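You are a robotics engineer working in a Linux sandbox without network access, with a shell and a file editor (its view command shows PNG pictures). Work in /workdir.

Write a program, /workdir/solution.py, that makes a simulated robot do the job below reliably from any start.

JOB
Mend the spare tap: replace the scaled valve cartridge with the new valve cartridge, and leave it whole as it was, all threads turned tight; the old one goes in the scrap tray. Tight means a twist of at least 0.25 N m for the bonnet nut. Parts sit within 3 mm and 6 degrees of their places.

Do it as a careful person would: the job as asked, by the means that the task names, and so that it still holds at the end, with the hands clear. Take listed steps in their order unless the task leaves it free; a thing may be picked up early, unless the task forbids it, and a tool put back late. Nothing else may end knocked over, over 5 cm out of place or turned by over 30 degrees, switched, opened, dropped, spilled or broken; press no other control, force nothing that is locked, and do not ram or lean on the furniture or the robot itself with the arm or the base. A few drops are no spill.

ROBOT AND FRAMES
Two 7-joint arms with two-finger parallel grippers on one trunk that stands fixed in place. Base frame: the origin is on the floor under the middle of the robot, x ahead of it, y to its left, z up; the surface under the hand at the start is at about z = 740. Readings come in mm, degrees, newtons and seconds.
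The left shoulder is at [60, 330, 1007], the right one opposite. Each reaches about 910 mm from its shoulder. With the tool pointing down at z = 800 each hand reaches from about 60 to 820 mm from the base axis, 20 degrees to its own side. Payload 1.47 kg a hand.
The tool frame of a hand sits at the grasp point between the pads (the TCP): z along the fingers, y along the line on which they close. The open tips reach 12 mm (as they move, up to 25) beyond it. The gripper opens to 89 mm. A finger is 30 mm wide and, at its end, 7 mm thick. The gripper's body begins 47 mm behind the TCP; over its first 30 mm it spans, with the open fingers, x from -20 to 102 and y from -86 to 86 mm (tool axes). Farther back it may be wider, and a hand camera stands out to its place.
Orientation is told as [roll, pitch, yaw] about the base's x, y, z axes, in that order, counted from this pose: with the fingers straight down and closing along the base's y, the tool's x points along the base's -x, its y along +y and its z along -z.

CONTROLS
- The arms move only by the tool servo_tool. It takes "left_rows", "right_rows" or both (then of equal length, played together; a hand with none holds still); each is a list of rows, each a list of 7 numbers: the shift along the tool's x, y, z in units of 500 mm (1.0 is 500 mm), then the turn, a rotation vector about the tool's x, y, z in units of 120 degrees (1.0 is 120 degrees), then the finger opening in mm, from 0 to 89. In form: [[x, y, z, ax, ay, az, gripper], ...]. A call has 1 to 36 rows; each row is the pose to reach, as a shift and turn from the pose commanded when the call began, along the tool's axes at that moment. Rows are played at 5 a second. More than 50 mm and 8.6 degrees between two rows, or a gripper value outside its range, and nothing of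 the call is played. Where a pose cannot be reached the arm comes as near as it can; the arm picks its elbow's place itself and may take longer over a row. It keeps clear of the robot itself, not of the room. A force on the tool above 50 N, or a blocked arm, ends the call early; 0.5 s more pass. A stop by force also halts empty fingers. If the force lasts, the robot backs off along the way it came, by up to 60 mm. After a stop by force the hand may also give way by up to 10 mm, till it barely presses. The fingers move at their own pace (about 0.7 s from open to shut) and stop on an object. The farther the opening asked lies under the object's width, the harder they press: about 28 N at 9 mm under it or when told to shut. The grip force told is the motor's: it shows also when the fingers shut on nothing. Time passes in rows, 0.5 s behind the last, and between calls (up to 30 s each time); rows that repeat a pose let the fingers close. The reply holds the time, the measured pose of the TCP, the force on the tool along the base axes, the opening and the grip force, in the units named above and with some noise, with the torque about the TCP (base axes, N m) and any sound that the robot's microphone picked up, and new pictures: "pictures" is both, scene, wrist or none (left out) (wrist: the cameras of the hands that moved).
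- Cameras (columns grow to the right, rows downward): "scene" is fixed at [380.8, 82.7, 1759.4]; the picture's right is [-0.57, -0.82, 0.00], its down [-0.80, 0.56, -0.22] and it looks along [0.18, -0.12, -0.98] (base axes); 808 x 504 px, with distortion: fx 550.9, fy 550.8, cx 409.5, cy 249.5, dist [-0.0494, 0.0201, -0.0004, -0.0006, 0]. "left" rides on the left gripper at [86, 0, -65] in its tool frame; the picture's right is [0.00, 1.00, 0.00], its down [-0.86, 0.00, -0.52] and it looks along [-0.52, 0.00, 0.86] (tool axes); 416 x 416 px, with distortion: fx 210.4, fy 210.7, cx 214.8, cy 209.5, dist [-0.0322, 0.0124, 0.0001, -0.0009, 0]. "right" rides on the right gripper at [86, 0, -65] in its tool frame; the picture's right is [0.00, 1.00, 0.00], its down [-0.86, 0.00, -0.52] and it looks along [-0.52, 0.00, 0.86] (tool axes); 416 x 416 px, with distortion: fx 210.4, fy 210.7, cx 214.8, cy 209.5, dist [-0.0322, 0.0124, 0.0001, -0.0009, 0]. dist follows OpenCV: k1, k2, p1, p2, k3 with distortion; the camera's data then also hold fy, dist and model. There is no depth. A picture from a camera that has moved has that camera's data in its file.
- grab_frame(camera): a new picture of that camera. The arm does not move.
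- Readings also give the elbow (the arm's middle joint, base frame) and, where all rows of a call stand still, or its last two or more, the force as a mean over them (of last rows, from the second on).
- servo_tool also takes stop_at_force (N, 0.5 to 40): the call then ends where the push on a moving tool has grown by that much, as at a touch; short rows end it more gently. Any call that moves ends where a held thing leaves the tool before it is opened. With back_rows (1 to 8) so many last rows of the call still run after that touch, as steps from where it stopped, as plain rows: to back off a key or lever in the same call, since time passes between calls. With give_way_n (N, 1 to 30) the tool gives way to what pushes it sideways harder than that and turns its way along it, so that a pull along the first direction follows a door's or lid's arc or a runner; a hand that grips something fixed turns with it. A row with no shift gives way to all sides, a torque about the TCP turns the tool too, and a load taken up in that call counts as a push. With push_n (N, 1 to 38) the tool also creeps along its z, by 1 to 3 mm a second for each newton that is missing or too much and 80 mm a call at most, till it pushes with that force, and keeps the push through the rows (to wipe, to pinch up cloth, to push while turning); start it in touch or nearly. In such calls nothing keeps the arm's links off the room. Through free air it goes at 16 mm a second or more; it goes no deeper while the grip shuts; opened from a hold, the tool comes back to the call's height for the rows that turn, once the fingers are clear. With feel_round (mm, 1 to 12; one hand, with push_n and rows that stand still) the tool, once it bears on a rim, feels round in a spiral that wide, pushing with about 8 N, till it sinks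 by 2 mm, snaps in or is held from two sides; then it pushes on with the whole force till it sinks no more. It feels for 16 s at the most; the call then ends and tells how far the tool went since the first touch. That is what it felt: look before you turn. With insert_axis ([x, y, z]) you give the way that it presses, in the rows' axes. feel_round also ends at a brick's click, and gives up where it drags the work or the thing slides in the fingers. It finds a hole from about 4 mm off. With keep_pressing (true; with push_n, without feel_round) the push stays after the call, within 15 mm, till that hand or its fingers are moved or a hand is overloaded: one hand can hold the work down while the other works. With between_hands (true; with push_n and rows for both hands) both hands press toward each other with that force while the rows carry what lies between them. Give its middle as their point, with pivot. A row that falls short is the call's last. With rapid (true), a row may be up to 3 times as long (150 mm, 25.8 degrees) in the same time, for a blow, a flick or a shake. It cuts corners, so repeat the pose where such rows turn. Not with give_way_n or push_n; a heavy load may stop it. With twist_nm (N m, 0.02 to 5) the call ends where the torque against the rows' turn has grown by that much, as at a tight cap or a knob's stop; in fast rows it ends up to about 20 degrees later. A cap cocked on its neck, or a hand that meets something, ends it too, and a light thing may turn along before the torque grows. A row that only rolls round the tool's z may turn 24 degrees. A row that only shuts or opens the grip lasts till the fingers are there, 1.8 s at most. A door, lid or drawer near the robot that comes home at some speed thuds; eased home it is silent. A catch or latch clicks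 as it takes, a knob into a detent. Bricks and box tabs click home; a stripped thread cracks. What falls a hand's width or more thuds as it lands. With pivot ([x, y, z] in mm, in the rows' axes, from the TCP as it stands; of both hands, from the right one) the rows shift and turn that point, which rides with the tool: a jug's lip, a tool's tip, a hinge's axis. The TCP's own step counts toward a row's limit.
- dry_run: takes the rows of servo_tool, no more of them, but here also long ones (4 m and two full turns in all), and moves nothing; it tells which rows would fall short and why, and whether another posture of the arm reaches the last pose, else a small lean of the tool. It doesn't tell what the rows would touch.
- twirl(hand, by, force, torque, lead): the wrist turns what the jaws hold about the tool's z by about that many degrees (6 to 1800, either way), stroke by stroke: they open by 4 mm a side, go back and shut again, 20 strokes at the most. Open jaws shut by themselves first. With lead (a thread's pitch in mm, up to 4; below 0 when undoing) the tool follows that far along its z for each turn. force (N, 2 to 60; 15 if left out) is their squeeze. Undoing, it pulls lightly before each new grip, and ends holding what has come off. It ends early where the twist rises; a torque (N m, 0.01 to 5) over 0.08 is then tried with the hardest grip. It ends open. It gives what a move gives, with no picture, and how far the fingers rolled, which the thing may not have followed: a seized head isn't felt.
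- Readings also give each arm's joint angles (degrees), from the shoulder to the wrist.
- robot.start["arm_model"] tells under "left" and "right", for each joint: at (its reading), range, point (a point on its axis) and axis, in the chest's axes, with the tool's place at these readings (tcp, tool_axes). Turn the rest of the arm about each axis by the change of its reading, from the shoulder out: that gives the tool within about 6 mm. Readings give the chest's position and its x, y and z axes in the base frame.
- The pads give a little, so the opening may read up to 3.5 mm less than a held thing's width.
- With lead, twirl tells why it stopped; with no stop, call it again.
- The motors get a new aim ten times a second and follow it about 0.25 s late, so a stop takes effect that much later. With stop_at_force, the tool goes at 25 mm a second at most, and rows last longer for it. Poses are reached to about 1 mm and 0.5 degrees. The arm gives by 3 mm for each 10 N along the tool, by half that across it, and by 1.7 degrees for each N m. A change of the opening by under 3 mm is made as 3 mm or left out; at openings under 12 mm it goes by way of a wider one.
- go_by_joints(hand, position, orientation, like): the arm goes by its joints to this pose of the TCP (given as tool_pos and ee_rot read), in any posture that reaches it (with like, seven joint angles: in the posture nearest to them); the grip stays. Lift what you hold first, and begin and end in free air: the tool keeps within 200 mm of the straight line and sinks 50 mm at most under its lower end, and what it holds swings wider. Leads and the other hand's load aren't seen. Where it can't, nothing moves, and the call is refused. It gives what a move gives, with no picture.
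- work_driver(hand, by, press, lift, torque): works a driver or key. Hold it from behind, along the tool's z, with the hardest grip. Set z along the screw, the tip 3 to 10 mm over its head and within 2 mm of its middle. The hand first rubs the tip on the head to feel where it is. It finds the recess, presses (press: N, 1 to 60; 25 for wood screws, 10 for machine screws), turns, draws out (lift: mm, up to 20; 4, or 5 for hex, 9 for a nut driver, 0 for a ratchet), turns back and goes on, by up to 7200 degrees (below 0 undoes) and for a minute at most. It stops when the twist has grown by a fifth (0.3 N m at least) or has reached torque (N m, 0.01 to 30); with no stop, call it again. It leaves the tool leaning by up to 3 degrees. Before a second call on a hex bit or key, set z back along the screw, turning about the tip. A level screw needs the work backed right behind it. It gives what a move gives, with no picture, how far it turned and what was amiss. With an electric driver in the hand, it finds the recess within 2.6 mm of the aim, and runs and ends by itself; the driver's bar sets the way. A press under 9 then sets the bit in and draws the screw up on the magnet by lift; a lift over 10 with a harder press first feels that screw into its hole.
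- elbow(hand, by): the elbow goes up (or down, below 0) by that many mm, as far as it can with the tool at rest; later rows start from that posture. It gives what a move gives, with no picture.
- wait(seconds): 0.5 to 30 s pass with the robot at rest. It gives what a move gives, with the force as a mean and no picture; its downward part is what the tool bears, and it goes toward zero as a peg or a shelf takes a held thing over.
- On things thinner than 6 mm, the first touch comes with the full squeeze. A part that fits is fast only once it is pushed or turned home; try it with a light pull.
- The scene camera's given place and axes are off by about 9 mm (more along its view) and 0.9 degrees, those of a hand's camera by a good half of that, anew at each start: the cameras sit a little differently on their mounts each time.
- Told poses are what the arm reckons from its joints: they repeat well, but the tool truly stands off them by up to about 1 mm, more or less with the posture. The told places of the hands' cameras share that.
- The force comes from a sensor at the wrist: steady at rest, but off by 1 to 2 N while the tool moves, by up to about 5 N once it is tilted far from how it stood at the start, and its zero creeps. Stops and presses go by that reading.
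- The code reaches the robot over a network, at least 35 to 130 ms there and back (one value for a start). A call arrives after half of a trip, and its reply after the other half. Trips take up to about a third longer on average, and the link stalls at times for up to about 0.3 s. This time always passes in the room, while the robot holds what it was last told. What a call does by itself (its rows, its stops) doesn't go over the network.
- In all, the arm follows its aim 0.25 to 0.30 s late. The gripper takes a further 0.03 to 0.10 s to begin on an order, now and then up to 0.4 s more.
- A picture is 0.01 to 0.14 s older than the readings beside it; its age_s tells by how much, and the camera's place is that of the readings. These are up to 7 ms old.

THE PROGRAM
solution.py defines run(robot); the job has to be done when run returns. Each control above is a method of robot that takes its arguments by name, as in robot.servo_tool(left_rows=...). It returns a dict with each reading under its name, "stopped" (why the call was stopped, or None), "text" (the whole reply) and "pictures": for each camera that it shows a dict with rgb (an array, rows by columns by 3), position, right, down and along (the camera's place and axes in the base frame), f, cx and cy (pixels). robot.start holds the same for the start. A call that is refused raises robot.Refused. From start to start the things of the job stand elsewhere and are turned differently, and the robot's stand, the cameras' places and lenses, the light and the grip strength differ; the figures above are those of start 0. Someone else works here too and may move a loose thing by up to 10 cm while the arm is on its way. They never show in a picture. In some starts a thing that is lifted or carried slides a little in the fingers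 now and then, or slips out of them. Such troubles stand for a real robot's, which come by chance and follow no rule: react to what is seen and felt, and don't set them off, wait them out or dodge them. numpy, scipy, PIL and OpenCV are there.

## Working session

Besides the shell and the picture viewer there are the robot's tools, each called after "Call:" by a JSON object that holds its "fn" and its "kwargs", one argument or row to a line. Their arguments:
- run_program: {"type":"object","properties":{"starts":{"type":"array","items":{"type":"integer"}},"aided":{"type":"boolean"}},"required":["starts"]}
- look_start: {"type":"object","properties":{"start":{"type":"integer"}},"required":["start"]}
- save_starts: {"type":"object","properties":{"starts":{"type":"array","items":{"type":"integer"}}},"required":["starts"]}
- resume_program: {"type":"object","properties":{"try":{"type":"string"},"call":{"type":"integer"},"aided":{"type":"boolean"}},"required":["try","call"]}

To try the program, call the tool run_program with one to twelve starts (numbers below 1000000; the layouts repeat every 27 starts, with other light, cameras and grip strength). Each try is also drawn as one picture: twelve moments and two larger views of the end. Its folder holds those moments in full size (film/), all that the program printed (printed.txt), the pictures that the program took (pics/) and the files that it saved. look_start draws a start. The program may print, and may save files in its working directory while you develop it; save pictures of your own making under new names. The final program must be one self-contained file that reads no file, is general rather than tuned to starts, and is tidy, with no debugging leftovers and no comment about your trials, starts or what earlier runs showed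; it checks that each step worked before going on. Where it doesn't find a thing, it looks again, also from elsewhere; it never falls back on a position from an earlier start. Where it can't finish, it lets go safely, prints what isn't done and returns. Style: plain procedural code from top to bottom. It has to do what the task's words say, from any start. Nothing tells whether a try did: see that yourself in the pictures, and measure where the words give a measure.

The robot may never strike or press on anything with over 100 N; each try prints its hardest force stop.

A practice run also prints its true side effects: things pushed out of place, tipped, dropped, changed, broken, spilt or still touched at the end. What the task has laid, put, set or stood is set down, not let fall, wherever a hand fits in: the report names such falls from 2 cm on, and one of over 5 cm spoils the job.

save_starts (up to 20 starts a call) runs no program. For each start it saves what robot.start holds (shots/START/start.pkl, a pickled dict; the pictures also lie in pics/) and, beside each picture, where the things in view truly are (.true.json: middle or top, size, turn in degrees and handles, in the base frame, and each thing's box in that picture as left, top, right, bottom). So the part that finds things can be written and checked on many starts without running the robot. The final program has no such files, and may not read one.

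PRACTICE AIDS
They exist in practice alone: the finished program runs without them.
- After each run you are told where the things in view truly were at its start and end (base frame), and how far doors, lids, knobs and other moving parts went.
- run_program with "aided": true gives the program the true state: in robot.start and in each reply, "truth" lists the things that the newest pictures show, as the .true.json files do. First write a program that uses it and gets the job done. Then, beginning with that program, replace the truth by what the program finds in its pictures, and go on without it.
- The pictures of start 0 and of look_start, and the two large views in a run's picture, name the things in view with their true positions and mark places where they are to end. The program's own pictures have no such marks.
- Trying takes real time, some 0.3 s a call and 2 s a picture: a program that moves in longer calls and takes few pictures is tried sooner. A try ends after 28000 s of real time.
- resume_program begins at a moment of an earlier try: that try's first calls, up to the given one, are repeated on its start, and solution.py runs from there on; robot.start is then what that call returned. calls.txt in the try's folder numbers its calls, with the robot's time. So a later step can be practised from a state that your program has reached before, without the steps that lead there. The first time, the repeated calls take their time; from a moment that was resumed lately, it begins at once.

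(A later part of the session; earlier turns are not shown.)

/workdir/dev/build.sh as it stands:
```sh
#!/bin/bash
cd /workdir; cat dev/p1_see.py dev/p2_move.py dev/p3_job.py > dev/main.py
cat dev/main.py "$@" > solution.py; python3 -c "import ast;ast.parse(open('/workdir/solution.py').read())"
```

```bash
cd /workdir; cat dev/p3_job.py
```

```text
# ---------------------------------------------------------------- picking up and setting down

def stands(name):
    return things[name][1][2, 2] > 0.9


def grip_point(name, yaw, tilt, shift):
    """Where to grip a loose part, by shift from its middle toward the yaw."""
    part, (middle, frame) = PARTS[name], things[name]
    lying = abs(frame[2, 2]) < 0.5
    rise = 0 if lying else part['hold'] * (1 if tilt == 0 else 0.45)
    fingers = FINGER_TIP * np.cos(np.radians(tilt)) + 15 * abs(np.sin(np.radians(tilt)))
    if tilt == TIPPING:
        shift -= max(0, 29 - (part['length'] / 2 if lying else part['radius']))
    return at_height(middle, max(middle[2] + rise, floor_at(middle) + fingers + 1)) + shift * toward(yaw)


def grip_width(name, frame, yaw):
    """A part's width between the fingers: its length if they take it by its ends."""
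    return PARTS[name]['length'] if abs(frame[:, 2] @ toward(yaw + 90)) > 0.7 else 2 * PARTS[name]['radius']


def choose_grip(hand, name, tilt, shifts):
    """The best (yaw, tilt, shift) at which this hand can take a loose part, if there is one."""
    middle, frame = things[name]
    liked = arm_bearing(hand, middle) + 180 if tilt else tap_yaw() + bearing(frame[:, 0]) * (name == 'head')
    if abs(frame[2, 2]) > 0.5:
        yaws = liked + np.arange(0, 360, 15)
    else:
        yaws = bearing(frame[:, 2]) + np.array([180] if tilt == TIPPING else [180, 0, 90, 270])
    balls, options = obstacles(skip=name), []
    for yaw, shift in itertools.product(yaws, shifts):
        way = grip_point(name, yaw, tilt, shift) + np.outer([0, 15, 35, LIFT], UP)
        gap = clearance(way, yaw, tilt, hand_boxes(grip_width(name, frame, yaw) + SLACK), balls).min()
        reached = spare_reach(hand, way, yaw, tilt).min() > 0 and 25 < wrist_turn(hand, middle, yaw) < 335
        failed = any(apart(place, middle) < 10 and abs(toward(yaw) @ toward(angle)) > 0.9
                     for place, angle in state['missed'])
        if gap > 0 and reached and not failed:
            cost = abs((yaw - liked + 180) % 360 - 180) + 5 * abs(shift) - 20 * min(gap, 15)
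            options.append((cost + 200 * abs(frame[:, 2] @ toward(yaw + 90)), (yaw, tilt, shift)))
    return min(options, default=(0, None))[1]


def recheck(hand, name, span):
    """Looks at a loose part once more and notes where it is; gives how far off it was."""
    view, (before, frame) = look(hand), things[name]
    on_end = abs(frame[2, 2]) > 0.5
    score, middle, frame = fit([view], name, before, frame, [span, span, 0], 0 if on_end else 15)
    if score < SEEN[name] * (1.8 if name == 'head' and stands(name) else 0.85):
        missing[name] = things.pop(name)[0]
        raise Setback(f'the {LABELS[name]} is not where it was')
    things[name] = middle, frame
    if name == 'nut' and on_end and height(hand) > middle[2] + 50 and abs(pose(hand)[2]) < 5:
        flipped = fit([view], name, middle, frame @ turned([0, 1, 0], 180), [6, 6, 0])
        if flipped[0] > score + 0.04:
            things[name] = flipped[1:]
            raise Setback('the bonnet nut stands the other way up')
    return apart(before, middle)


def take_hold(hand, name, middle, frame):
    """Shuts the fingers on a part and tells whether they hold it."""
    state['tare'], opening = force(hand), state['opening'][hand]
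    set_opening(hand, 0)
    width, tool = readings[hand + '_width'], hand_frame(hand)
    if not -4 < width - grip_width(name, frame, pose(hand)[1]) < 2:
        set_opening(hand, opening)
        return False
    held[hand] = name, tool.T @ (middle - pose(hand)[0]) * [1, 0, 1], tool.T @ frame, width
    return True


def pick(hand, name, tilt, shifts=(0, 9, -9)):
    """Takes a loose part with this tilt; tells whether this hand has a way to do so."""
    for _ in range(3):
        grip = choose_grip(hand, name, tilt, shifts)
        if grip is None:
            return False
        yaw = grip[0]
        set_opening(hand, grip_width(name, things[name][1], yaw) + SLACK)
        travel(hand, grip_point(name, *grip) + LIFT * UP, yaw, tilt)
        if recheck(hand, name, 40 if stands(name) else 12) < 6:
            break
    point = grip_point(name, *grip)
    move(hand, point + LIFT * UP, yaw, tilt, within=1.5)
    lower(hand, point[2])
    blocked = height(hand) > point[2] + 6
    if not blocked and stands(name):
        recheck(hand, name, 6)
    if blocked or not take_hold(hand, name, *things[name]):
        missing[name] = things.pop(name)[0]
        state['missed'].append((missing[name], yaw))
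        raise Setback(f'the fingers missed the {LABELS[name]}')
    del things[name]
    nudge(hand, LIFT * UP)
    return True


def release_point(hand, spots, yaw, tilt):
    """Where the tool is when the part that it holds rests on these spots."""
    name, offset, frame, _ = held[hand]
    tool = tool_frame(yaw, tilt)
    steep = abs((tool @ frame)[2, 2])
    rise = steep * PARTS[name]['length'] / 2 + np.sqrt(abs(1 - steep ** 2)) * PARTS[name]['radius']
    return spots + rise * UP - tool @ offset


def set_down(hand, spot, yaw, tilt):
    """Lowers the held part till it touches. An early touch counts when it comes alike twice: the part hangs low."""
    name, offset, frame, width = held[hand]
    point = release_point(hand, spot, yaw, tilt)
    travel(hand, point + LIFT * UP, yaw, tilt)
    lower(hand, point[2] - 10)
    early, before = height(hand) - point[2], state['early']
    state['early'] = early
    if early > 18 and abs(early - before) > 5:
        state['taken'].append(spot)
        raise Setback(f'the {LABELS[name]} touches down too soon')
    tool = tool_frame(yaw, tilt)
    things[name] = at_height(pose(hand)[0] + tool @ offset, (point + tool @ offset)[2]), tool @ frame
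    del held[hand]
    fallen.discard(name)
    set_opening(hand, width + SLACK)
    nudge(hand, LIFT * UP)
    if 0.2 < abs(things[name][1][2, 2]) < 0.98:
        missing[name] = things.pop(name)[0]
    else:
        recheck(hand, name, 12)


def park(hand, tilt, next_hand):
    """Sets the held part down on a free spot, on the mat if possible, that next_hand reaches too."""
    name = held[hand][0]
    spots, on_mat, on_bare = state['bench']
    upright = (tool_frame(0, tilt) @ held[hand][2])[2, 2] > 0.9
    usable = (on_bare > 35) & (spare_reach(next_hand, spots + 120 * UP, 0, 0) > 15)
    for spot in state['taken']:
        usable &= np.linalg.norm(spots - spot, axis=1) > 60
    spots, on_mat, on_bare = spots[usable], on_mat[usable], on_bare[usable]
    boxes, balls = hand_boxes(held[hand][3] + SLACK), obstacles()
    room = (np.linalg.norm((balls[:, :3] - spots[:, None])[..., :2], axis=2) - balls[:, 3]).min(1)
    from_hand, *from_shoulders = (np.linalg.norm((spots - point)[:, :2], axis=1)
                                  for point in (pose(hand)[0], *SHOULDERS.values()))
    plain = (from_hand / 2 + 4 * np.maximum(60 - on_mat, 0) + 4 * np.maximum(80 - on_bare, 0)
             + 3 * np.maximum((90 if upright else 130) - room, 0) + 2 * np.maximum(430 - np.minimum(*from_shoulders), 0))
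    if upright and tilt < 50:
        yaws = pose(hand)[1] + np.array([0, 30, -30, 60, -60, 90, -90])
    else:
        endwise = abs(held[hand][2][1, 2]) > 0.7
        yaws = arm_bearing(hand, BENCH) + np.array([180, 155, 205] if endwise else [90, 270, 115, 245])
    options = []
    for index, yaw in enumerate(yaws):
        points = release_point(hand, spots, yaw, tilt)
        gap = np.minimum(*(clearance(points + z * UP, yaw, tilt, boxes, balls) for z in (0, LIFT)))
        turn = (yaw - bearing((points - SHOULDERS[hand]).T)) % 360
        good = (gap > 12) & (spare_reach(hand, points + LIFT * UP, yaw, tilt) > 10) & (abs(turn - 180) < 145)
        costs = plain + 10 * index + 4 * np.maximum(35 - gap, 0)
        options += [(cost, tuple(spot), yaw) for cost, spot in zip(costs[good], spots[good])]
    if not options:
        raise Failure(f'there is no free spot for the {LABELS[name]}')
    _, spot, yaw = min(options)
    set_down(hand, np.array(spot), yaw, tilt)


def bring_within_reach(name, next_hand):
    """Moves a loose part to a roomy spot of next_hand's, tipping it toward upright if needed and possible."""
    tilts = [TIPPING] * (name != 'old' and not stands(name)) + [0, 30, 45, -25, 60]
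    for tilt, hand in itertools.product(tilts, (next_hand, OTHER[next_hand])):
        place = at_height(things[name][0], TABLE)
        if not pick(hand, name, tilt):
            continue
        if tilt == TIPPING:
            return park(hand, 60, next_hand)
        state['taken'].append(place)
        return park(hand, tilt, next_hand)
    raise Failure(f'no hand can take the {LABELS[name]} where it lies')


def fetch(hand, name):
    """Takes a loose part upright into this hand."""
    for _ in range(7):
        if name in missing:
            locate(name)
        if stands(name) and pick(hand, name, 0, shifts=[0]):
            return
        bring_within_reach(name, hand)
    raise Failure(f'the {LABELS[name]} could not be stood up')


# ---------------------------------------------------------------- work on the tap

def worker():
    """The hand that works on the tap: the same as before, unless only the other one reaches it."""
    own, other = (spare_reach(hand, tap_point(), 0, 0) for hand in (state['worker'], OTHER[state['worker']]))
    if own < 0 and other > own + 10:
        state['worker'] = OTHER[state['worker']]
    return state['worker']


def over_tap(hand, x=0.0, y=0.0):
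    """A point high enough, as far as the arm reaches, for a part that hangs low to pass over the tap."""
    z = next((z for z in (HOVER + 30, HOVER + 15) if spare_reach(hand, tap_point(z=z), 0, 0) > 0), HOVER)
    return tap_point(x, y, z)


def check_hold(hand, view):
    """Measures how far the held part has slid in the fingers."""
    name, offset, frame, width = held[hand]
    point, tool = pose(hand)[0], hand_frame(hand)
    score, middle, _ = fit([view], name, point + tool @ (offset + 10 * UP), tool @ frame, [0, 0, 24], axes=tool)
    if score > SEEN[name]:
        held[hand] = name, tool.T @ (middle - point), frame, width
    if score < SEEN[name] or abs(held[hand][1][2] - PARTS[name]['hold']) > 8:
        raise Setback(f'the {LABELS[name]} has shifted in the fingers')


def see_tap(hand):
    """Notes where the tap is now; gives the picture and how far its spout has gone."""
    view, before = look(hand), tap_point(80)
    if hand in held:
        check_hold(hand, view)
    middle, frame = things['plate']
    found = fit([view], 'plate', middle, frame, [60, 60, 0], 12)
    if found[0] < SEEN['plate']:
        found = fit([view], 'plate', middle, frame, [130, 130, 0], 60)
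    if found[0] < SEEN['plate']:
        missing['plate'] = middle
        raise Setback('the tap is not where it was')
    things['plate'] = found[1:]
    return view, apart(before, tap_point(80))


def visit_tap(hand):
    """Brings the hand over the tap's axis, from the side away from the spout; gives its picture."""
    for _ in range(3):
        travel(hand, over_tap(hand, *STAND_OFF), tap_yaw())
        if see_tap(hand)[1] < 40:
            break
    if worker() != hand:
        raise Setback(f'the tap is out of the {hand} hand\'s reach')
    for _ in range(3):
        move(hand, over_tap(hand), tap_yaw())
        view, moved = see_tap(hand)
        if moved < 8:
            return view
    raise Setback('the tap does not stay in place')


def leave_tap(hand):
    nudge(hand, UP * (over_tap(hand)[2] - height(hand)))
    move(hand, over_tap(hand, *STAND_OFF), tap_yaw())


def learn_axis(view):
    """Takes the tap's axis, counted from its plate, from the middle of the head."""
    score, middle, _ = fit([view], 'head', tap_point(z=PARTS['head']['seat']), np.eye(3), [8, 8, 0])
    if score > 2 * SEEN['head']:
        state['axis'] = things['plate'][1].T @ (middle - things['plate'][0]) * [1, 1, 0]


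def stroke_ends(hand):
    """The least and greatest yaw at which the hand is clear of the spout and of the wrist's stops."""
    arm, turn = arm_bearing(hand, tap_point()), wrist_turn(hand, tap_point(), tap_yaw())
    return arm + max(turn - 52, 25), arm + min(turn + 52, 335)


def stroke(hand, start, end, pace, **options):
    """Lets go of the nut, goes to the yaw start, grips it again and turns it to end, following the thread."""
    (point, yaw, _), frame = pose(hand), hand_frame(hand)
    back = np.linspace(0, start - yaw, 7)
    rows = [(point, frame @ turned(UP, -angle), 52) for angle in (*back, back[-1])]
    play(hand, rows + [(*rows[-1][:2], 0)])
    (point, yaw, _), frame = pose(hand), hand_frame(hand)
    angles = np.linspace(0, end - yaw, 2 + int(abs(end - yaw) / pace))
    rows = [(point + UP * angle * PITCH / 360, frame @ turned(UP, -angle), 0) for angle in angles[1:]]
    reply = play(hand, rows, **options)
    return abs(pose(hand)[1] - yaw), reply['stopped']


def unscrew(hand):
    """Turns the nut until a light pull lifts it."""
    low, high = stroke_ends(hand)
    for count in range(int(2200 / (high - low))):
        stroke(hand, low, high, 20 if count else 7)
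        yield_sideways(hand)
        before = height(hand)
        nudge(hand, 4 * UP)
        if height(hand) > before + 2.5 and force(hand)[2] - state['tare'][2] > -3.5:
            return
        nudge(hand, -4 * UP)
    raise Setback('the bonnet nut does not come off')


def pull(hand):
    """Pulls straight up, a little harder at each step, until the part comes free."""
    start = height(hand)
    for _ in range(30):
        yield_sideways(hand, 2)
        load = state['tare'][2] - force(hand)[2]
        if height(hand) > start + 6 and load < 4:
            return
        if load > 40 or height(hand) > start + 26:
            break
    nudge(hand, UP * (start - height(hand) - load / 2), stop_at_force=40)
    raise Setback('the part does not come off the tap')


def extract(name):
    """Takes a part off the tap and carries it clear; gives the hand."""
    hand, part = worker(), PARTS[name]
    set_opening(hand, part['opening'])
    view = visit_tap(hand)
    if name == 'head':
        learn_axis(view)
    move(hand, tap_point(), tap_yaw(), within=0.7)
    lower(hand, part['seat'] + part['hold'])
    if not take_hold(hand, name, tap_point(z=part['seat']), np.eye(3)):
        mounted.remove(name)
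        missing[name] = tap_point()
        raise Setback(f'the {LABELS[name]} is not on the tap')
    load = held.pop(hand)
    if name == 'nut':
        unscrew(hand)
    pull(hand)
    held[hand] = (name, part['hold'] * UP, *load[2:])
    mounted.remove(name)
    leave_tap(hand)
    return hand


def lower_onto_tap(hand):
    """Lowers the held part into its place, feeling for the way where it meets a rim."""
    name, offset = held[hand][:2]
    part = PARTS[name]
    seated = tap_point(z=part['seat']) - tool_frame(tap_yaw()) @ offset
    move(hand, at_height(seated, HOVER), tap_yaw(), within=0.6)
    state['tare'] = force(hand)
    for _ in range(3):
        lower(hand, seated[2] - 3)
        if height(hand) < seated[2] + part['engaged']:
            break
        nudge(hand, np.zeros(3), push_n=9, feel_round=4)
    if height(hand) > seated[2] + part['engaged'] + 3:
        raise Setback(f'the {LABELS[name]} does not go into its place')
    del held[hand]
    mounted.add(name)


def press_home(hand, name):
    """Presses a part down with the shut fingertips and checks that it is at its seat."""
    part = PARTS[name]
    home = part['seat'] + part['length'] / 2 + FINGER_TIP
    set_opening(hand, part['opening'])
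    move(hand, tap_point(z=home + part['engaged'] + 7), tap_yaw(), within=1)
    set_opening(hand, 0)
    state['tare'] = force(hand)
    lower(hand, home - 4)
    snapped = False
    for _ in range(20):
        snapped = 'snap' in yield_sideways(hand, -2.5)['text'] or snapped
        push = force(hand)[2] - state['tare'][2]
        if push > 36 or push > 12 and (snapped or name == 'new') and height(hand) < home + 2:
            break
    if abs(height(hand) - home) > 2.5:
        raise Setback(f'the {LABELS[name]} does not go home')
    nudge(hand, UP * push / 2)


def screw_tight(hand):
    """Runs the nut down its thread, then turns on in small steps until four readings show it tight."""
    low, high = stroke_ends(hand)
    set_opening(hand, 52)
    nudge(hand, UP * (PARTS['nut']['seat'] + PARTS['nut']['hold'] + 3 * PITCH - height(hand)))
    zero, total, stops, tight = readings[hand + '_moment'][2], 0.0, 0, 0
    while total < 1900 and stops < 5 and tight < 4:
        near = total + high - low > 950
        angle, stopped = stroke(hand, high, low, 4 if near else 12, twist_nm=0.15 if near else 0.25)
        total, stops = total + angle, stops + bool(stopped)
        for _ in range(24 if stopped else 0):
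            if tight == 4 or pose(hand)[1] < low - 6:
                break
            nudge(hand, np.zeros(3), -1.5)
            tight += readings[hand + '_moment'][2] - zero > TIGHT
        if tight < 4:
            yield_sideways(hand)
    if tight < 2 or total < 800:
        raise Setback('the bonnet nut does not run down its thread and get tight')


# ---------------------------------------------------------------- the job

def scrap_pose(hand, tilts):
    """A spot in the tray with the yaw and tilt at which this hand reaches it, if it does."""
    middle = at_height(things['tray'][0], OBLONGS['tray']['floor'])
    arm = arm_bearing(hand, middle)
    boxes, balls = hand_boxes(PARTS['old']['length'] + SLACK), obstacles(skip='old')
    for tilt, nearer, turn in itertools.product(tilts, (0, 20), (180, 210, 150, 240, 120, 270, 90)):
        spot, yaw = middle - nearer * toward(arm), arm + turn
        way = spot + np.outer([35, 110], UP)
        if spare_reach(hand, way, yaw, tilt).min() > 5 and clearance(way, yaw, tilt, boxes, balls).min() > 3:
            return spot, yaw, tilt
    return None


def put_in_tray(hand, tilts):
    for _ in range(3):
        place = scrap_pose(hand, tilts)
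        if place is None:
            raise Setback(f'the scrap tray is out of the {hand} hand\'s reach')
        travel(hand, place[0] + 110 * UP, *place[1:])
        view, before = look(hand), things['tray'][0]
        found = fit([view], 'tray', *things['tray'], [40, 40, 0], 10)
        if found[0] < 0.8 * SEEN['tray']:
            found = search(view, 'tray', before, 160)
        if found[0] < 0.8 * SEEN['tray']:
            break
        things['tray'] = found[1:]
        if apart(before, found[1]) < 35 and scrap_pose(hand, tilts):
            return set_down(hand, *scrap_pose(hand, tilts))
    missing['tray'] = things['tray'][0]
    raise Setback('the scrap tray is not where it was')


def take_off(name):
    """Takes a part off the tap and sets it aside; the old cartridge goes straight to the tray if in reach."""
    if name not in mounted:
        return locate(name) if name in missing else None
    hand = extract(name)
    if name == 'old' and scrap_pose(hand, (0,)):
        put_in_tray(hand, (0,))
    else:
        park(hand, 0, 'left' if name == 'old' else hand)


def scrap(name):
    """Sets the old cartridge down in the tray; one that has fallen in is picked up and set down again."""
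    for _ in range(5):
        if name in missing:
            locate(name)
        inside = lies_in('tray', things[name][0])
        if inside and name not in fallen:
            return
        hand = min(HOMES, key=lambda each: apart(SHOULDERS[each], things['tray'][0]))
        place = scrap_pose(hand, (0, 30, 45, 55))
        if place is None:
            raise Failure('no hand reaches the scrap tray')
        if any(pick(hand, name, tilt) for tilt in ([place[2]] if stands(name) else [0, place[2]])):
            put_in_tray(hand, (place[2], 45, 55))
        elif inside:
            return
        else:
            bring_within_reach(name, hand)
    raise Failure('the old cartridge does not stay in the scrap tray')


def put_on(name):
    hand = worker()
    if name in mounted:
        extract(name)
    else:
        fetch(hand, name)
    visit_tap(hand)
    lower_onto_tap(hand)
    if name == 'nut':
        screw_tight(hand)
    else:
        press_home(hand, name)
    set_opening(hand, PARTS[name]['opening'] if name == 'nut' else 0)
    leave_tap(hand)


def let_go():
    """Lifts the working hand clear and sets down what it holds, standing or lying flat."""
    hand = state['busy']
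    if hand is None:
        return
    if hand not in held and readings[hand + '_grasp_force'] > 5:
        set_opening(hand, min(89, readings[hand + '_width'] + 20))
    if 'plate' in things and apart(pose(hand)[0], tap_point()) < 20 and height(hand) < HOVER + 40:
        leave_tap(hand)
    elif height(hand) < TABLE + 100:
        nudge(hand, UP * (TABLE + 110 - height(hand)))
    if hand in held:
        steepness = {tilt: abs(tool_frame(0, tilt) @ held[hand][2])[2, 2] for tilt in (0, 30, 45, 60, -25)}
        park(hand, next((tilt for tilt, steep in steepness.items() if not 0.04 < steep < 0.999), 0), hand)


def persist(step, name):
    """Does a step, and again after each setback."""
    for attempt in range(8):
        try:
            if attempt:
                let_go()
            if 'plate' in missing:
                find_tap()
            if 'tray' in missing:
                find_on_bench('tray')
            return step(name)
        except (Setback, state['robot'].Refused) as setback:
            print(f'Setback: {setback}.')
    raise Failure('it went wrong too often')


def survey(_):
    """Brings both hands to their places, calibrates their cameras and finds the things of the job."""
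    for hand in HOMES:
        if height(hand) < TABLE + 340:
            nudge(hand, UP * (TABLE + 350 - height(hand)))
    for hand in sorted(HOMES, key=lambda each: -abs(pose(each)[0][1])):
        take_home_posture(hand)
    views = [look('scene')] + [calibrate(hand) for hand in HOMES]
    state['first view'] = views[0]
    map_bench(views)
    find_tap(views)
    find_on_bench('tray', views)
    find_on_bench('new', views)
    state['spares'] = things['new'][0]


def run(robot):
    for record in (readings, state, things, held, mounted, fallen, missing):
        record.clear()
    readings.update(robot.start)
    mounted.update(('head', 'nut', 'old'))
    state.update(robot=robot, busy=None, worker='right', axis=-PLATE_MIDDLE, taken=[], missed=[],
                 early=0.0, tare=np.zeros(3), opening={hand: min(89, readings[hand + '_width']) for hand in HOMES},
                 lens={hand: CAMERA_PLACE for hand in HOMES})
    todo = [('find the tap, the scrap tray and the new cartridge', survey, None),
            ('pull the tap head off', take_off, 'head'),
            ('unscrew the bonnet nut', take_off, 'nut'),
            ('pull the old cartridge out', take_off, 'old'),
            ('put the old cartridge in the scrap tray', scrap, 'old'),
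            ('put the new cartridge in', put_on, 'new'),
            ('screw the bonnet nut on tight', put_on, 'nut'),
            ('press the tap head on', put_on, 'head')]
    try:
        while todo:
            persist(*todo[0][1:])
            print(f'Done: {todo.pop(0)[0]}.')
    except Failure as failure:
        print(f'Stopped: {failure}. Not done: ' + '; '.join(step[0] for step in todo) + '.')
    for _ in range(3):
        try:
            let_go()
            for hand in HOMES:
                rest(hand)
            return
        except (Setback, Failure, robot.Refused) as trouble:
            print(f'While withdrawing: {trouble}.')
```

```bash
cd /workdir; dev/build.sh; wc -l solution.py; awk 'length>120' solution.py; grep -n "truth\|pickle\|open(" solution.py; cat dev/hooks.py dev/hooks_near.py; cat dev/show.sh dev/seg.sh dev/rv.py
```

```text
1219 solution.py
             + 3 * np.maximum((90 if upright else 130) - room, 0) + 2 * np.maximum(430 - np.minimum(*from_shoulders), 0))


# ================= development hooks
import pickle as _pk, time as _time, sys as _sys
np.set_printoptions(suppress=True, precision=1, linewidth=200)
_N = {'call': 0, 'pic': 0, 'truth': {}}
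_NAMES = {'head': 'tap head', 'nut': 'bonnet nut', 'old': 'scaled valve cartridge', 'new': 'new valve cartridge', 'plate': 'spare tap', 'tray': 'scrap tray', 'spares': 'spares tray'}
import builtins as _b
_LOG = open('log.txt', 'w', buffering=1)
def _log(*a): _b.print(*a, file=_LOG)
def print(*a):
    _log(*a)
    if not a[0].startswith('Done'): _b.print('[#%d]' % _N['call'], *a)
_SKIP = ("left_", "right_", "left joints allow", "right joints allow", 'clock', 'chest', 'stops so far')
def _stack():
    f, o = _sys._getframe(2), []
    while f:
        n = f.f_code.co_name
        if f.f_globals is globals() and n[0] not in '_<' and n not in ('run', 'persist', 'play', 'call', 'look'): o.append(n)
        f = f.f_back
    return '/'.join(o[:3][::-1])
_call0 = call
def _call(control, **a):
    r = _call0(control, **a); _N['call'] += 1
    if control == 'grab_frame':
        _N['truth'] = {t['name']: t for t in r.get('truth') or []}
        return r
    h = a.get('hand') or ('left' if 'left_rows' in a else 'right')
    x = ' | '.join(l for l in r['text'].split('\n') if not l.startswith(_SKIP))[:260]
    j = ' J' + ' '.join('%d' % v for v in r[h + '_joint angles']) if control != 'servo_tool' or 'travel' in _stack() else ''
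    _log('#%d t%.0f %s %s' % (_N['call'], r['clock'], h[0], _stack()), *r[h + '_tool_pos'], '|', *r[h + '_ee_rot'], '|F', *r[h + '_contact_force'], '|M', *r[h + '_moment'], '|w', r[h + '_width'], r[h + '_grasp_force'], j, x)
    return r
call = _call
_look0 = look
def _look(camera):
    v = _look0(camera); _N['pic'] += 1; v['n'] = _N['pic']; v['truth'] = _N['truth']
    tag = _stack().replace('/', '-')
    keep = {k: v[k] for k in v if k not in ('logs', 'slopes', 'tint', 'likeness', 'truth', 'unhidden')}
    _pk.dump({'pic': keep, 'truth': _N['truth'], 'r': {k: x for k, x in readings.items() if k not in ('pictures', 'truth')}, 'things': dict(things), 'held': dict(held), 'axis': state['axis'], 'camera': camera, 'mounted': set(mounted)}, open('%03d_%s_%s.pkl' % (v['n'], camera, tag), 'wb'))
    return v
look = _look
_fit0 = fit
def _fit(views, name, *a, **k):
    s, m, F = _fit0(views, name, *a, **k); T = views[-1]['truth']; o = ''
    if 'search' in _stack() or 'study' in _stack(): return s, m, F
    t = T.get(_NAMES.get(name))
    if t and name == 'plate':
        A = at_height(t['centre'], 0) + turned(UP, t['yaw']) @ [-30.3, -6.3, 0]
        o = 'axis err %s yaw err %.1f' % ((m + F @ state['axis'] - A)[:2], bearing(F[:, 0]) - t['yaw'])
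    elif t: o = 'err %s truth tilt %s yaw %s' % (m - t['centre'], t['tilt'], t['yaw'])
    _log('   FIT pic%d %s %s %.2f' % (views[-1]['n'], _stack(), name, s), m, 'up %.1f head %.0f' % (F[2, 2], bearing(F[:, 2] if name in PARTS else F[:, 0])), o)
    return s, m, F
fit = _fit
_study0 = study
def _study(views, name, *a):
    s, m, F = _study0(views, name, *a); t = views[-1]['truth'].get(_NAMES[name])
    if F is not None: _log('   STUDY pic%d n%d %s %.2f' % (views[-1]['n'], len(views), name, s), m, 'up %.1f head %.0f' % (F[2, 2], bearing(F[:, 2])), 'err %s truth tilt %s yaw %s' % (m - t['centre'], t['tilt'], t['yaw']) if t else '')
    return s, m, F
study = _study

# ---- development: repeated falls over the tap, and recoveries
_rng = np.random.default_rng()
_ARM = {'name': None, 'at': 0}
_play0 = play
def _play(hand, rows, **o):
    f = _sys._getframe(1)
    if hand in held and held[hand][0] == _ARM['name'] and not o and f.f_code.co_name == 'move' and len(rows) > 1 and f.f_back.f_code.co_name == _ARM['in']:
        name = _ARM['name']; _ARM['name'] = None; w = held[hand][3]
        k = _ARM['at'] % len(rows)
        rows = rows[:k] + [(p, F, w + 5) for p, F, _ in rows[k:k + 2]]
        rows += [(*rows[-1][:2], w + 5), (*rows[-1][:2], 0)]
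        _ARM['text'] = '%s %s row %d' % (name, _ARM['in'], k)
    return _play0(hand, rows, **o)
play = _play
def _tour(name):
    hand = worker(); fetch(hand, name); visit_tap(hand); leave_tap(hand); park(hand, 0, hand)
def _mend(name):
    hand = worker()
    if name in mounted: return take_off(name)
    fetch(hand, name); park(hand, 0, hand)
_persist0 = persist
_locate0 = locate
def _locate(name):
    try: _locate0(name)
    finally:
        t = _N['truth'].get(_NAMES[name]); m, F = things['plate']
        if t and 'text' in _ARM and '->' not in _ARM['text']: _ARM['text'] += ' -> %s tilt %s' % (np.round(F.T @ (t['centre'] - tap_point(z=TABLE))).astype(int).tolist(), t['tilt'])
locate = _locate
def _persist(step, name):
    if step is put_on:
        for _ in range(3):
            t0 = readings['clock']; _ARM['name'] = name
            _ARM['in'], _ARM['at'] = [('visit_tap', -1), ('visit_tap', -2), ('visit_tap', -3), ('leave_tap', 0), ('leave_tap', 1)][_rng.integers(5)]
            try:
                try:
                    while _ARM['name']: _tour(name)
                except Setback as e:
                    _log('Setback', e); _ARM['name'] = None; let_go()
                _persist0(_mend, name)
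                print('OK %s, %.0f s' % (_ARM.pop('text', ''), readings['clock'] - t0))
            except Failure as e:
                print('LOST %s: %s' % (_ARM.pop('text', ''), e)); raise
    return _persist0(step, name)
persist = _persist
#!/bin/bash
# usage: show.sh run from to
sed -n "$2,$3p" /workdir/runs/$1/log.txt | sed -e 's/stopped in row \([0-9]*\) ([a-z]* hand): the force on the tool changed by as much as was asked.*/STOP(f) r\1/' -e 's/; the commanded pose.*//' | cut -c1-${4:-190}
#!/bin/bash
# usage: seg.sh run fromcall tocall [width] : condensed log
awk -v a=$2 -v b=$3 '/^#[0-9]/{n=substr($1,2)+0} n>=a&&n<=b' /workdir/runs/$1/log.txt | grep -v "travel/move\|set_opening\|take_home\|STUDY pic[0-9]* n1 " | sed -e 's/stopped in row \([0-9]*\) ([a-z]* hand): the force on the tool changed by as much as was asked.*/STOP/' -e 's/; the commanded pose.*//' -e 's/|M[^|]*//' -e 's/bring_within_reach/bwr/' -e 's/ truth tilt/ tt/' | cut -c1-${4:-150}
# replay helper: load a pickled picture as a view with the present code
import sys,pickle,numpy as np,importlib.util
spec=importlib.util.spec_from_file_location('M','/workdir/dev/main.py'); M=importlib.util.module_from_spec(spec); spec.loader.exec_module(M)
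np.set_printoptions(suppress=True,precision=1,linewidth=200)
NAMES = {'head': 'tap head', 'nut': 'bonnet nut', 'old': 'scaled valve cartridge', 'new': 'new valve cartridge', 'plate': 'spare tap', 'tray': 'scrap tray'}
def load(f):
    d=pickle.load(open(f,'rb')); p=d['pic']; cam=d['camera']
    M.readings.clear(); M.readings.update(d['r']); M.things.clear(); M.things.update(d['things']); M.held.clear(); M.held.update(d['held'])
    M.mounted.clear(); M.mounted.update(d['mounted'])
    M.state.update(axis=d['axis'])
    if cam!='scene': M.state['lens']={cam:M.hand_frame(cam).T@(p['place']-M.pose(cam)[0])}
    M.call=lambda control,**a:{'pictures':{cam:{k:v for k,v in p.items() if k not in('place','axes','fixed')}}}
    return M.look(cam),d
```

Call:
{"fn": "run_program", "kwargs": {
  "starts": [200,201,202,203,204,205],
  "aided": false
}}

```text
start 200: the program ran to its end; ended at 560 s after 321 calls; force stops 0; side effects: none; picture: runs/033_start200/film.png
truly, at the start (base frame, mm): spare tap middle [679.0, 31.0, 845.0], turned -109.0 degrees; new valve cartridge middle [727.0, -220.0, 772.0], turned 105.0 degrees; tap head middle [683.0, 61.0, 827.0], turned -109.0 degrees; scrap top [819.0, 284.0, 744.0], turned -88.0 degrees
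truly, at the end (base frame, mm): spare tap middle [679.0, 31.0, 845.0], turned -109.0 degrees; new valve cartridge middle [683.0, 62.0, 820.0], turned 105.0 degrees; bonnet nut middle [683.0, 62.0, 822.0], turned -99.0 degrees; tap head middle [683.0, 62.0, 827.0], turned -109.0 degrees; scaled valve cartridge middle [817.0, 281.0, 772.0], turned -49.0 degrees; scrap top [819.0, 284.0, 744.0], turned -88.0 degrees; red tea towel middle [786.0, 476.0, 762.0], its own corners [[826.0, 458.0, 741.0], [881.0, 389.0, 784.0], [726.0, 451.0, 741.0], [786.0, 593.0, 741.0]], 21% lying open
Done: find the tap, the scrap tray and the new cartridge.
Done: pull the tap head off.
Done: unscrew the bonnet nut.
Done: pull the old cartridge out.
Done: put the old cartridge in the scrap tray.
Setback: the new cartridge slipped out of the fingers.
Done: put the new cartridge in.
Done: screw the bonnet nut on tight.
Done: press the tap head on.

start 201: the program ran to its end; ended at 512 s after 306 calls; force stops 0; side effects: none; picture: runs/033_start201/film.png
truly, at the start (base frame, mm): spare tap middle [647.0, -100.0, 845.0], turned -78.0 degrees; new valve cartridge middle [642.0, -350.0, 772.0], turned 87.0 degrees; tap head middle [635.0, -72.0, 827.0], turned -78.0 degrees; scrap top [694.0, 135.0, 744.0], turned -106.0 degrees
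truly, at the end (base frame, mm): spare tap middle [647.0, -100.0, 845.0], turned -78.0 degrees; bonnet nut middle [635.0, -71.0, 822.0], turned -75.0 degrees; tap head middle [635.0, -71.0, 827.0], turned -78.0 degrees; scaled valve cartridge middle [694.0, 136.0, 772.0], turned 164.0 degrees; scrap top [694.0, 135.0, 744.0], turned -106.0 degrees; spares tray middle [671.0, -382.0, 746.0], turned -93.0 degrees; red tea towel middle [686.0, 325.0, 762.0], its own corners [[727.0, 307.0, 741.0], [781.0, 238.0, 784.0], [626.0, 301.0, 741.0], [687.0, 442.0, 741.0]], 21% lying open
Done: find the tap, the scrap tray and the new cartridge.
Done: pull the tap head off.
Done: unscrew the bonnet nut.
Done: pull the old cartridge out.
Done: put the old cartridge in the scrap tray.
Done: put the new cartridge in.
Done: screw the bonnet nut on tight.
Done: press the tap head on.

start 202: the program ran to its end; ended at 541 s after 313 calls; force stops 0; side effects: none; picture: runs/033_start202/film.png
truly, at the start (base frame, mm): spare tap middle [602.0, -74.0, 845.0], turned -95.0 degrees; new valve cartridge middle [677.0, -303.0, 772.0], turned 89.0 degrees; tap head middle [598.0, -44.0, 827.0], turned -95.0 degrees; scrap top [676.0, 165.0, 744.0], turned -65.0 degrees; spares tray middle [706.0, -334.0, 746.0], turned -91.0 degrees
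truly, at the end (base frame, mm): spare tap middle [602.0, -74.0, 845.0], turned -95.0 degrees; bonnet nut middle [598.0, -44.0, 822.0], turned -91.0 degrees; tap head middle [598.0, -44.0, 827.0], turned -94.0 degrees; scaled valve cartridge middle [679.0, 164.0, 772.0], turned 134.0 degrees; scrap top [676.0, 165.0, 744.0], turned -65.0 degrees; red tea towel middle [736.0, 376.0, 762.0], its own corners [[776.0, 358.0, 741.0], [831.0, 289.0, 784.0], [676.0, 351.0, 741.0], [736.0, 493.0, 741.0]], 21% lying open; spares tray middle [706.0, -334.0, 746.0], turned -91.0 degrees
Done: find the tap, the scrap tray and the new cartridge.
Done: pull the tap head off.
Done: unscrew the bonnet nut.
Done: pull the old cartridge out.
Done: put the old cartridge in the scrap tray.
Done: put the new cartridge in.
Done: screw the bonnet nut on tight.
Done: press the tap head on.

start 203: the program ran to its end; ended at 512 s after 293 calls; force stops 0; side effects: none; picture: runs/033_start203/film.png
truly, at the start (base frame, mm): spare tap middle [672.0, -69.0, 845.0], turned -62.0 degrees; new valve cartridge middle [748.0, -316.0, 772.0], turned 83.0 degrees; tap head middle [653.0, -45.0, 827.0], turned -62.0 degrees; scrap top [773.0, 142.0, 744.0], turned -67.0 degrees
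truly, at the end (base frame, mm): spare tap middle [672.0, -69.0, 845.0], turned -62.0 degrees; tap head middle [653.0, -45.0, 827.0], turned -61.0 degrees; scaled valve cartridge middle [770.0, 142.0, 772.0], turned -51.0 degrees; scrap top [773.0, 142.0, 744.0], turned -67.0 degrees; red tea towel middle [786.0, 376.0, 762.0], its own corners [[826.0, 358.0, 741.0], [881.0, 289.0, 784.0], [726.0, 351.0, 741.0], [786.0, 493.0, 741.0]], 21% lying open; spares tray middle [775.0, -349.0, 746.0], turned -97.0 degrees
Done: find the tap, the scrap tray and the new cartridge.
Done: pull the tap head off.
Done: unscrew the bonnet nut.
Done: pull the old cartridge out.
Done: put the old cartridge in the scrap tray.
Done: put the new cartridge in.
Done: screw the bonnet nut on tight.
Done: press the tap head on.

start 204: the program ran to its end; ended at 544 s after 307 calls; force stops 0; side effects: none; picture: runs/033_start204/film.png
truly, at the start (base frame, mm): spare tap middle [588.0, -37.0, 845.0], turned -89.0 degrees; new valve cartridge middle [680.0, -254.0, 772.0], turned 81.0 degrees; tap head middle [581.0, -7.0, 827.0], turned -89.0 degrees; scrap top [725.0, 231.0, 744.0], turned -79.0 degrees; spares tray middle [705.0, -288.0, 746.0], turned -99.0 degrees; scrap tray middle [725.0, 231.0, 755.0], turned -79.0 degrees
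truly, at the end (base frame, mm): spare tap middle [588.0, -37.0, 845.0], turned -89.0 degrees; tap head middle [581.0, -7.0, 827.0], turned -88.0 degrees; scaled valve cartridge middle [722.0, 232.0, 772.0], turned -156.0 degrees; scrap top [725.0, 231.0, 744.0], turned -79.0 degrees; red tea towel middle [736.0, 426.0, 762.0], its own corners [[776.0, 408.0, 741.0], [831.0, 339.0, 784.0], [676.0, 401.0, 741.0], [736.0, 543.0, 741.0]], 21% lying open; spares tray middle [705.0, -288.0, 746.0], turned -99.0 degrees; scrap tray middle [725.0, 231.0, 755.0], turned -79.0 degrees
Done: find the tap, the scrap tray and the new cartridge.
Done: pull the tap head off.
Done: unscrew the bonnet nut.
Done: pull the old cartridge out.
Done: put the old cartridge in the scrap tray.
Done: put the new cartridge in.
Done: screw the bonnet nut on tight.
Setback: the tap head is not where it was.
Done: press the tap head on.

start 205: the program ran to its end; ended at 691 s after 385 calls; force stops 0; side effects: none; picture: runs/033_start205/film.png
truly, at the start (base frame, mm): spare tap middle [644.0, 16.0, 845.0], turned -95.0 degrees; new valve cartridge middle [596.0, -271.0, 772.0], turned 76.0 degrees; tap head middle [640.0, 46.0, 827.0], turned -95.0 degrees; scrap top [661.0, 206.0, 744.0], turned -98.0 degrees; scrap tray middle [661.0, 206.0, 755.0], turned -98.0 degrees
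truly, at the end (base frame, mm): spare tap middle [644.0, 16.0, 845.0], turned -95.0 degrees; bonnet nut middle [640.0, 46.0, 822.0], turned -89.0 degrees; tap head middle [640.0, 46.0, 827.0], turned -151.0 degrees; scaled valve cartridge middle [659.0, 212.0, 772.0], turned 169.0 degrees; scrap top [661.0, 206.0, 744.0], turned -98.0 degrees; red tea towel middle [636.0, 426.0, 762.0], its own corners [[676.0, 408.0, 741.0], [731.0, 338.0, 784.0], [576.0, 401.0, 741.0], [636.0, 543.0, 741.0]], 21% lying open; spares tray middle [618.0, -308.0, 746.0], turned -104.0 degrees; scrap tray middle [661.0, 206.0, 755.0], turned -98.0 degrees
Done: find the tap, the scrap tray and the new cartridge.
Setback: the tap head slipped out of the fingers.
Done: pull the tap head off.
Done: unscrew the bonnet nut.
Done: pull the old cartridge out.
Done: put the old cartridge in the scrap tray.
Done: put the new cartridge in.
Done: screw the bonnet nut on tight.
Setback: the tap head slipped out of the fingers.
Setback: the tap head is not where it was.
Done: press the tap head on.
```

```bash
cd /workdir; ls runs/033_start205 runs/033_start205/pics | head -100; cat dev/mont.py
```

```text
runs/033_start205:
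calls.txt
film
film.png
pics
printed.txt
solution.py

runs/033_start205/pics:
000_left.json
000_left.png
000_right.json
000_right.png
000_scene.json
000_scene.png
005_scene.json
005_scene.png
006_left.json
006_left.png
007_right.json
007_right.png
012_right.json
012_right.png
014_right.json
014_right.png
032_scene.json
032_scene.png
036_right.json
036_right.png
038_right.json
038_right.png
042_right.json
042_right.png
047_right.json
047_right.png
050_right.json
050_right.png
052_right.json
052_right.png
056_right.json
056_right.png
060_right.json
060_right.png
063_right.json
063_right.png
066_right.json
066_right.png
149_right.json
149_right.png
152_right.json
152_right.png
154_right.json
154_right.png
179_right.json
179_right.png
186_left.json
186_left.png
189_left.json
189_left.png
193_left.json
193_left.png
200_left.json
200_left.png
206_right.json
206_right.png
208_right.json
208_right.png
211_right.json
211_right.png
217_right.json
217_right.png
219_right.json
219_right.png
242_right.json
242_right.png
245_right.json
245_right.png
249_right.json
249_right.png
251_right.json
251_right.png
323_right.json
323_right.png
331_scene.json
331_scene.png
335_left.json
335_left.png
337_left.json
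337_left.png
345_right.json
345_right.png
347_right.json
347_right.png
351_right.json
351_right.png
355_scene.json
355_scene.png
358_right.json
358_right.png
360_right.json
import sys,cv2,numpy as np,pickle
# usage: mont.py out scale cols file[:x0,y0,x1,y1] ...
out,sc,cols=sys.argv[1],float(sys.argv[2]),int(sys.argv[3])
ims=[]
for a in sys.argv[4:]:
    f,*c=a.split(':')
    im=pickle.load(open(f,'rb'))['pic']['rgb'][...,::-1] if f.endswith('.pkl') else cv2.imread(f)
    if c:
        x0,y0,x1,y1=map(int,c[0].split(',')); im=im[y0:y1,x0:x1]
    im=cv2.resize(np.ascontiguousarray(im),None,fx=sc,fy=sc,interpolation=cv2.INTER_CUBIC if sc>1 else cv2.INTER_AREA)
    cv2.putText(im,'/'.join(f.split('/')[-3:]).replace('pics/','').replace('runs/','')[-34:],(3,14),0,0.45,(0,255,255),1)
    ims.append(im)
H=max(i.shape[0] for i in ims);W=max(i.shape[1] for i in ims)
ims=[cv2.copyMakeBorder(i,0,H-i.shape[0],0,W-i.shape[1],0) for i in ims]
while len(ims)%cols: ims.append(np.zeros_like(ims[0]))
cv2.imwrite(out,np.vstack([np.hstack(ims[i:i+cols]) for i in range(0,len(ims),cols)]))
```

View /workdir/runs/033_start205/film.png

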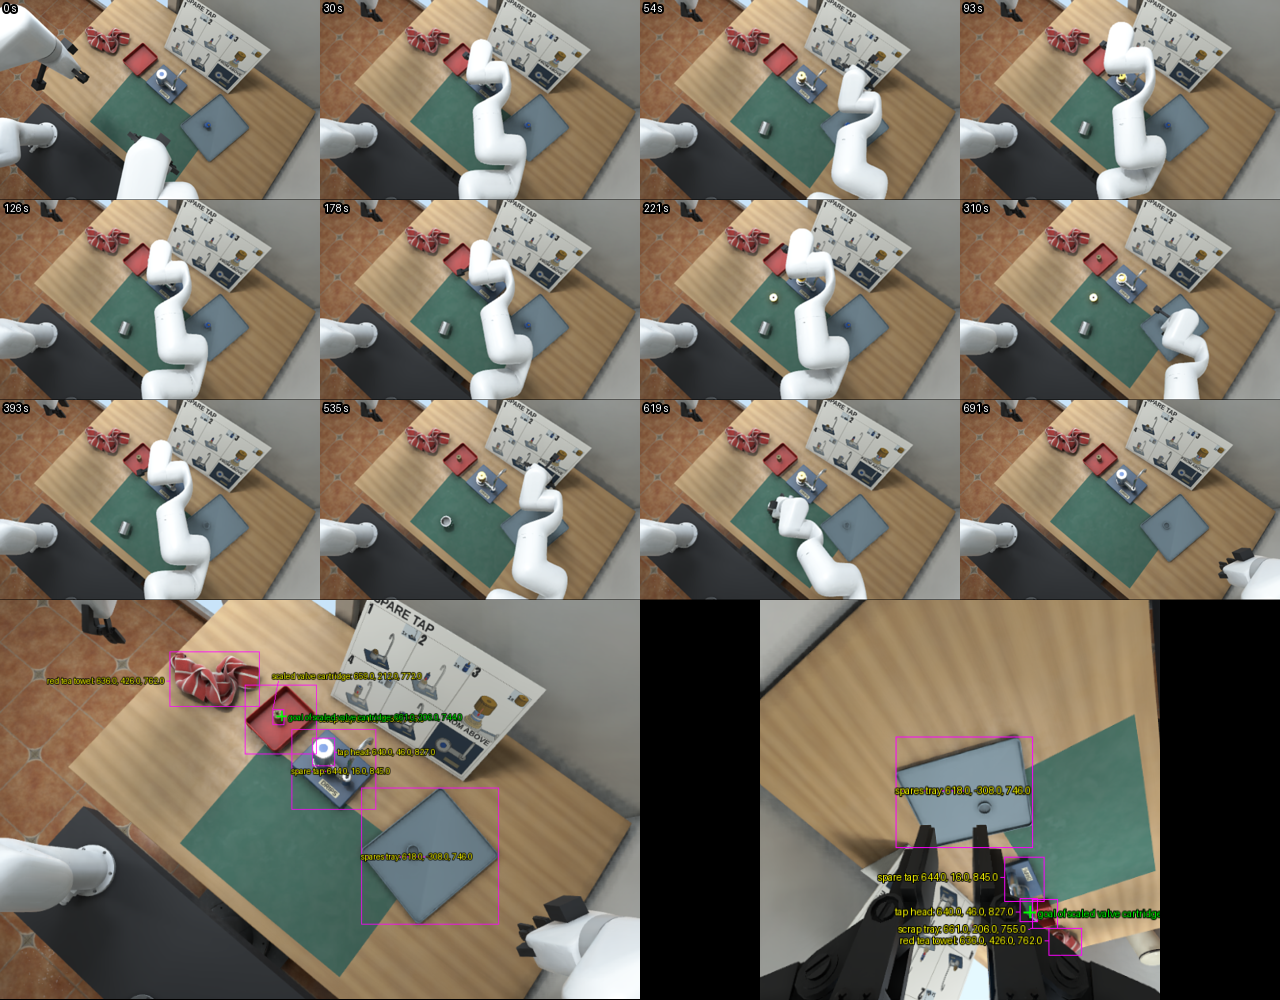

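```bash
cd /workdir; ls runs/033_start205/pics/*right.png | tail -12; python3 dev/mont.py view/head.png 3 3 runs/033_start205/pics/014_right.png:130,110,300,280 runs/033_start205/pics/012_right.png:200,110,370,280 runs/033_start205/pics/036_right.png:130,110,300,280 runs/033_start205/pics/345_right.png:130,110,300,280 runs/033_start205/pics/347_right.png:130,160,300,330  $(ls runs/033_start205/pics/*right.png | tail -3 | head -1):130,160,300,330
```

```text
runs/033_start205/pics/358_right.png
runs/033_start205/pics/360_right.png
runs/033_start205/pics/363_right.png
runs/033_start205/pics/365_right.png
runs/033_start205/pics/369_right.png
runs/033_start205/pics/381_right.png
runs/033_start205/pics/383_right.png
runs/033_start205/pics/394_right.png
runs/033_start205/pics/398_right.png
runs/033_start205/pics/401_right.png
runs/033_start205/pics/406_right.png
runs/033_start205/pics/408_right.png
```

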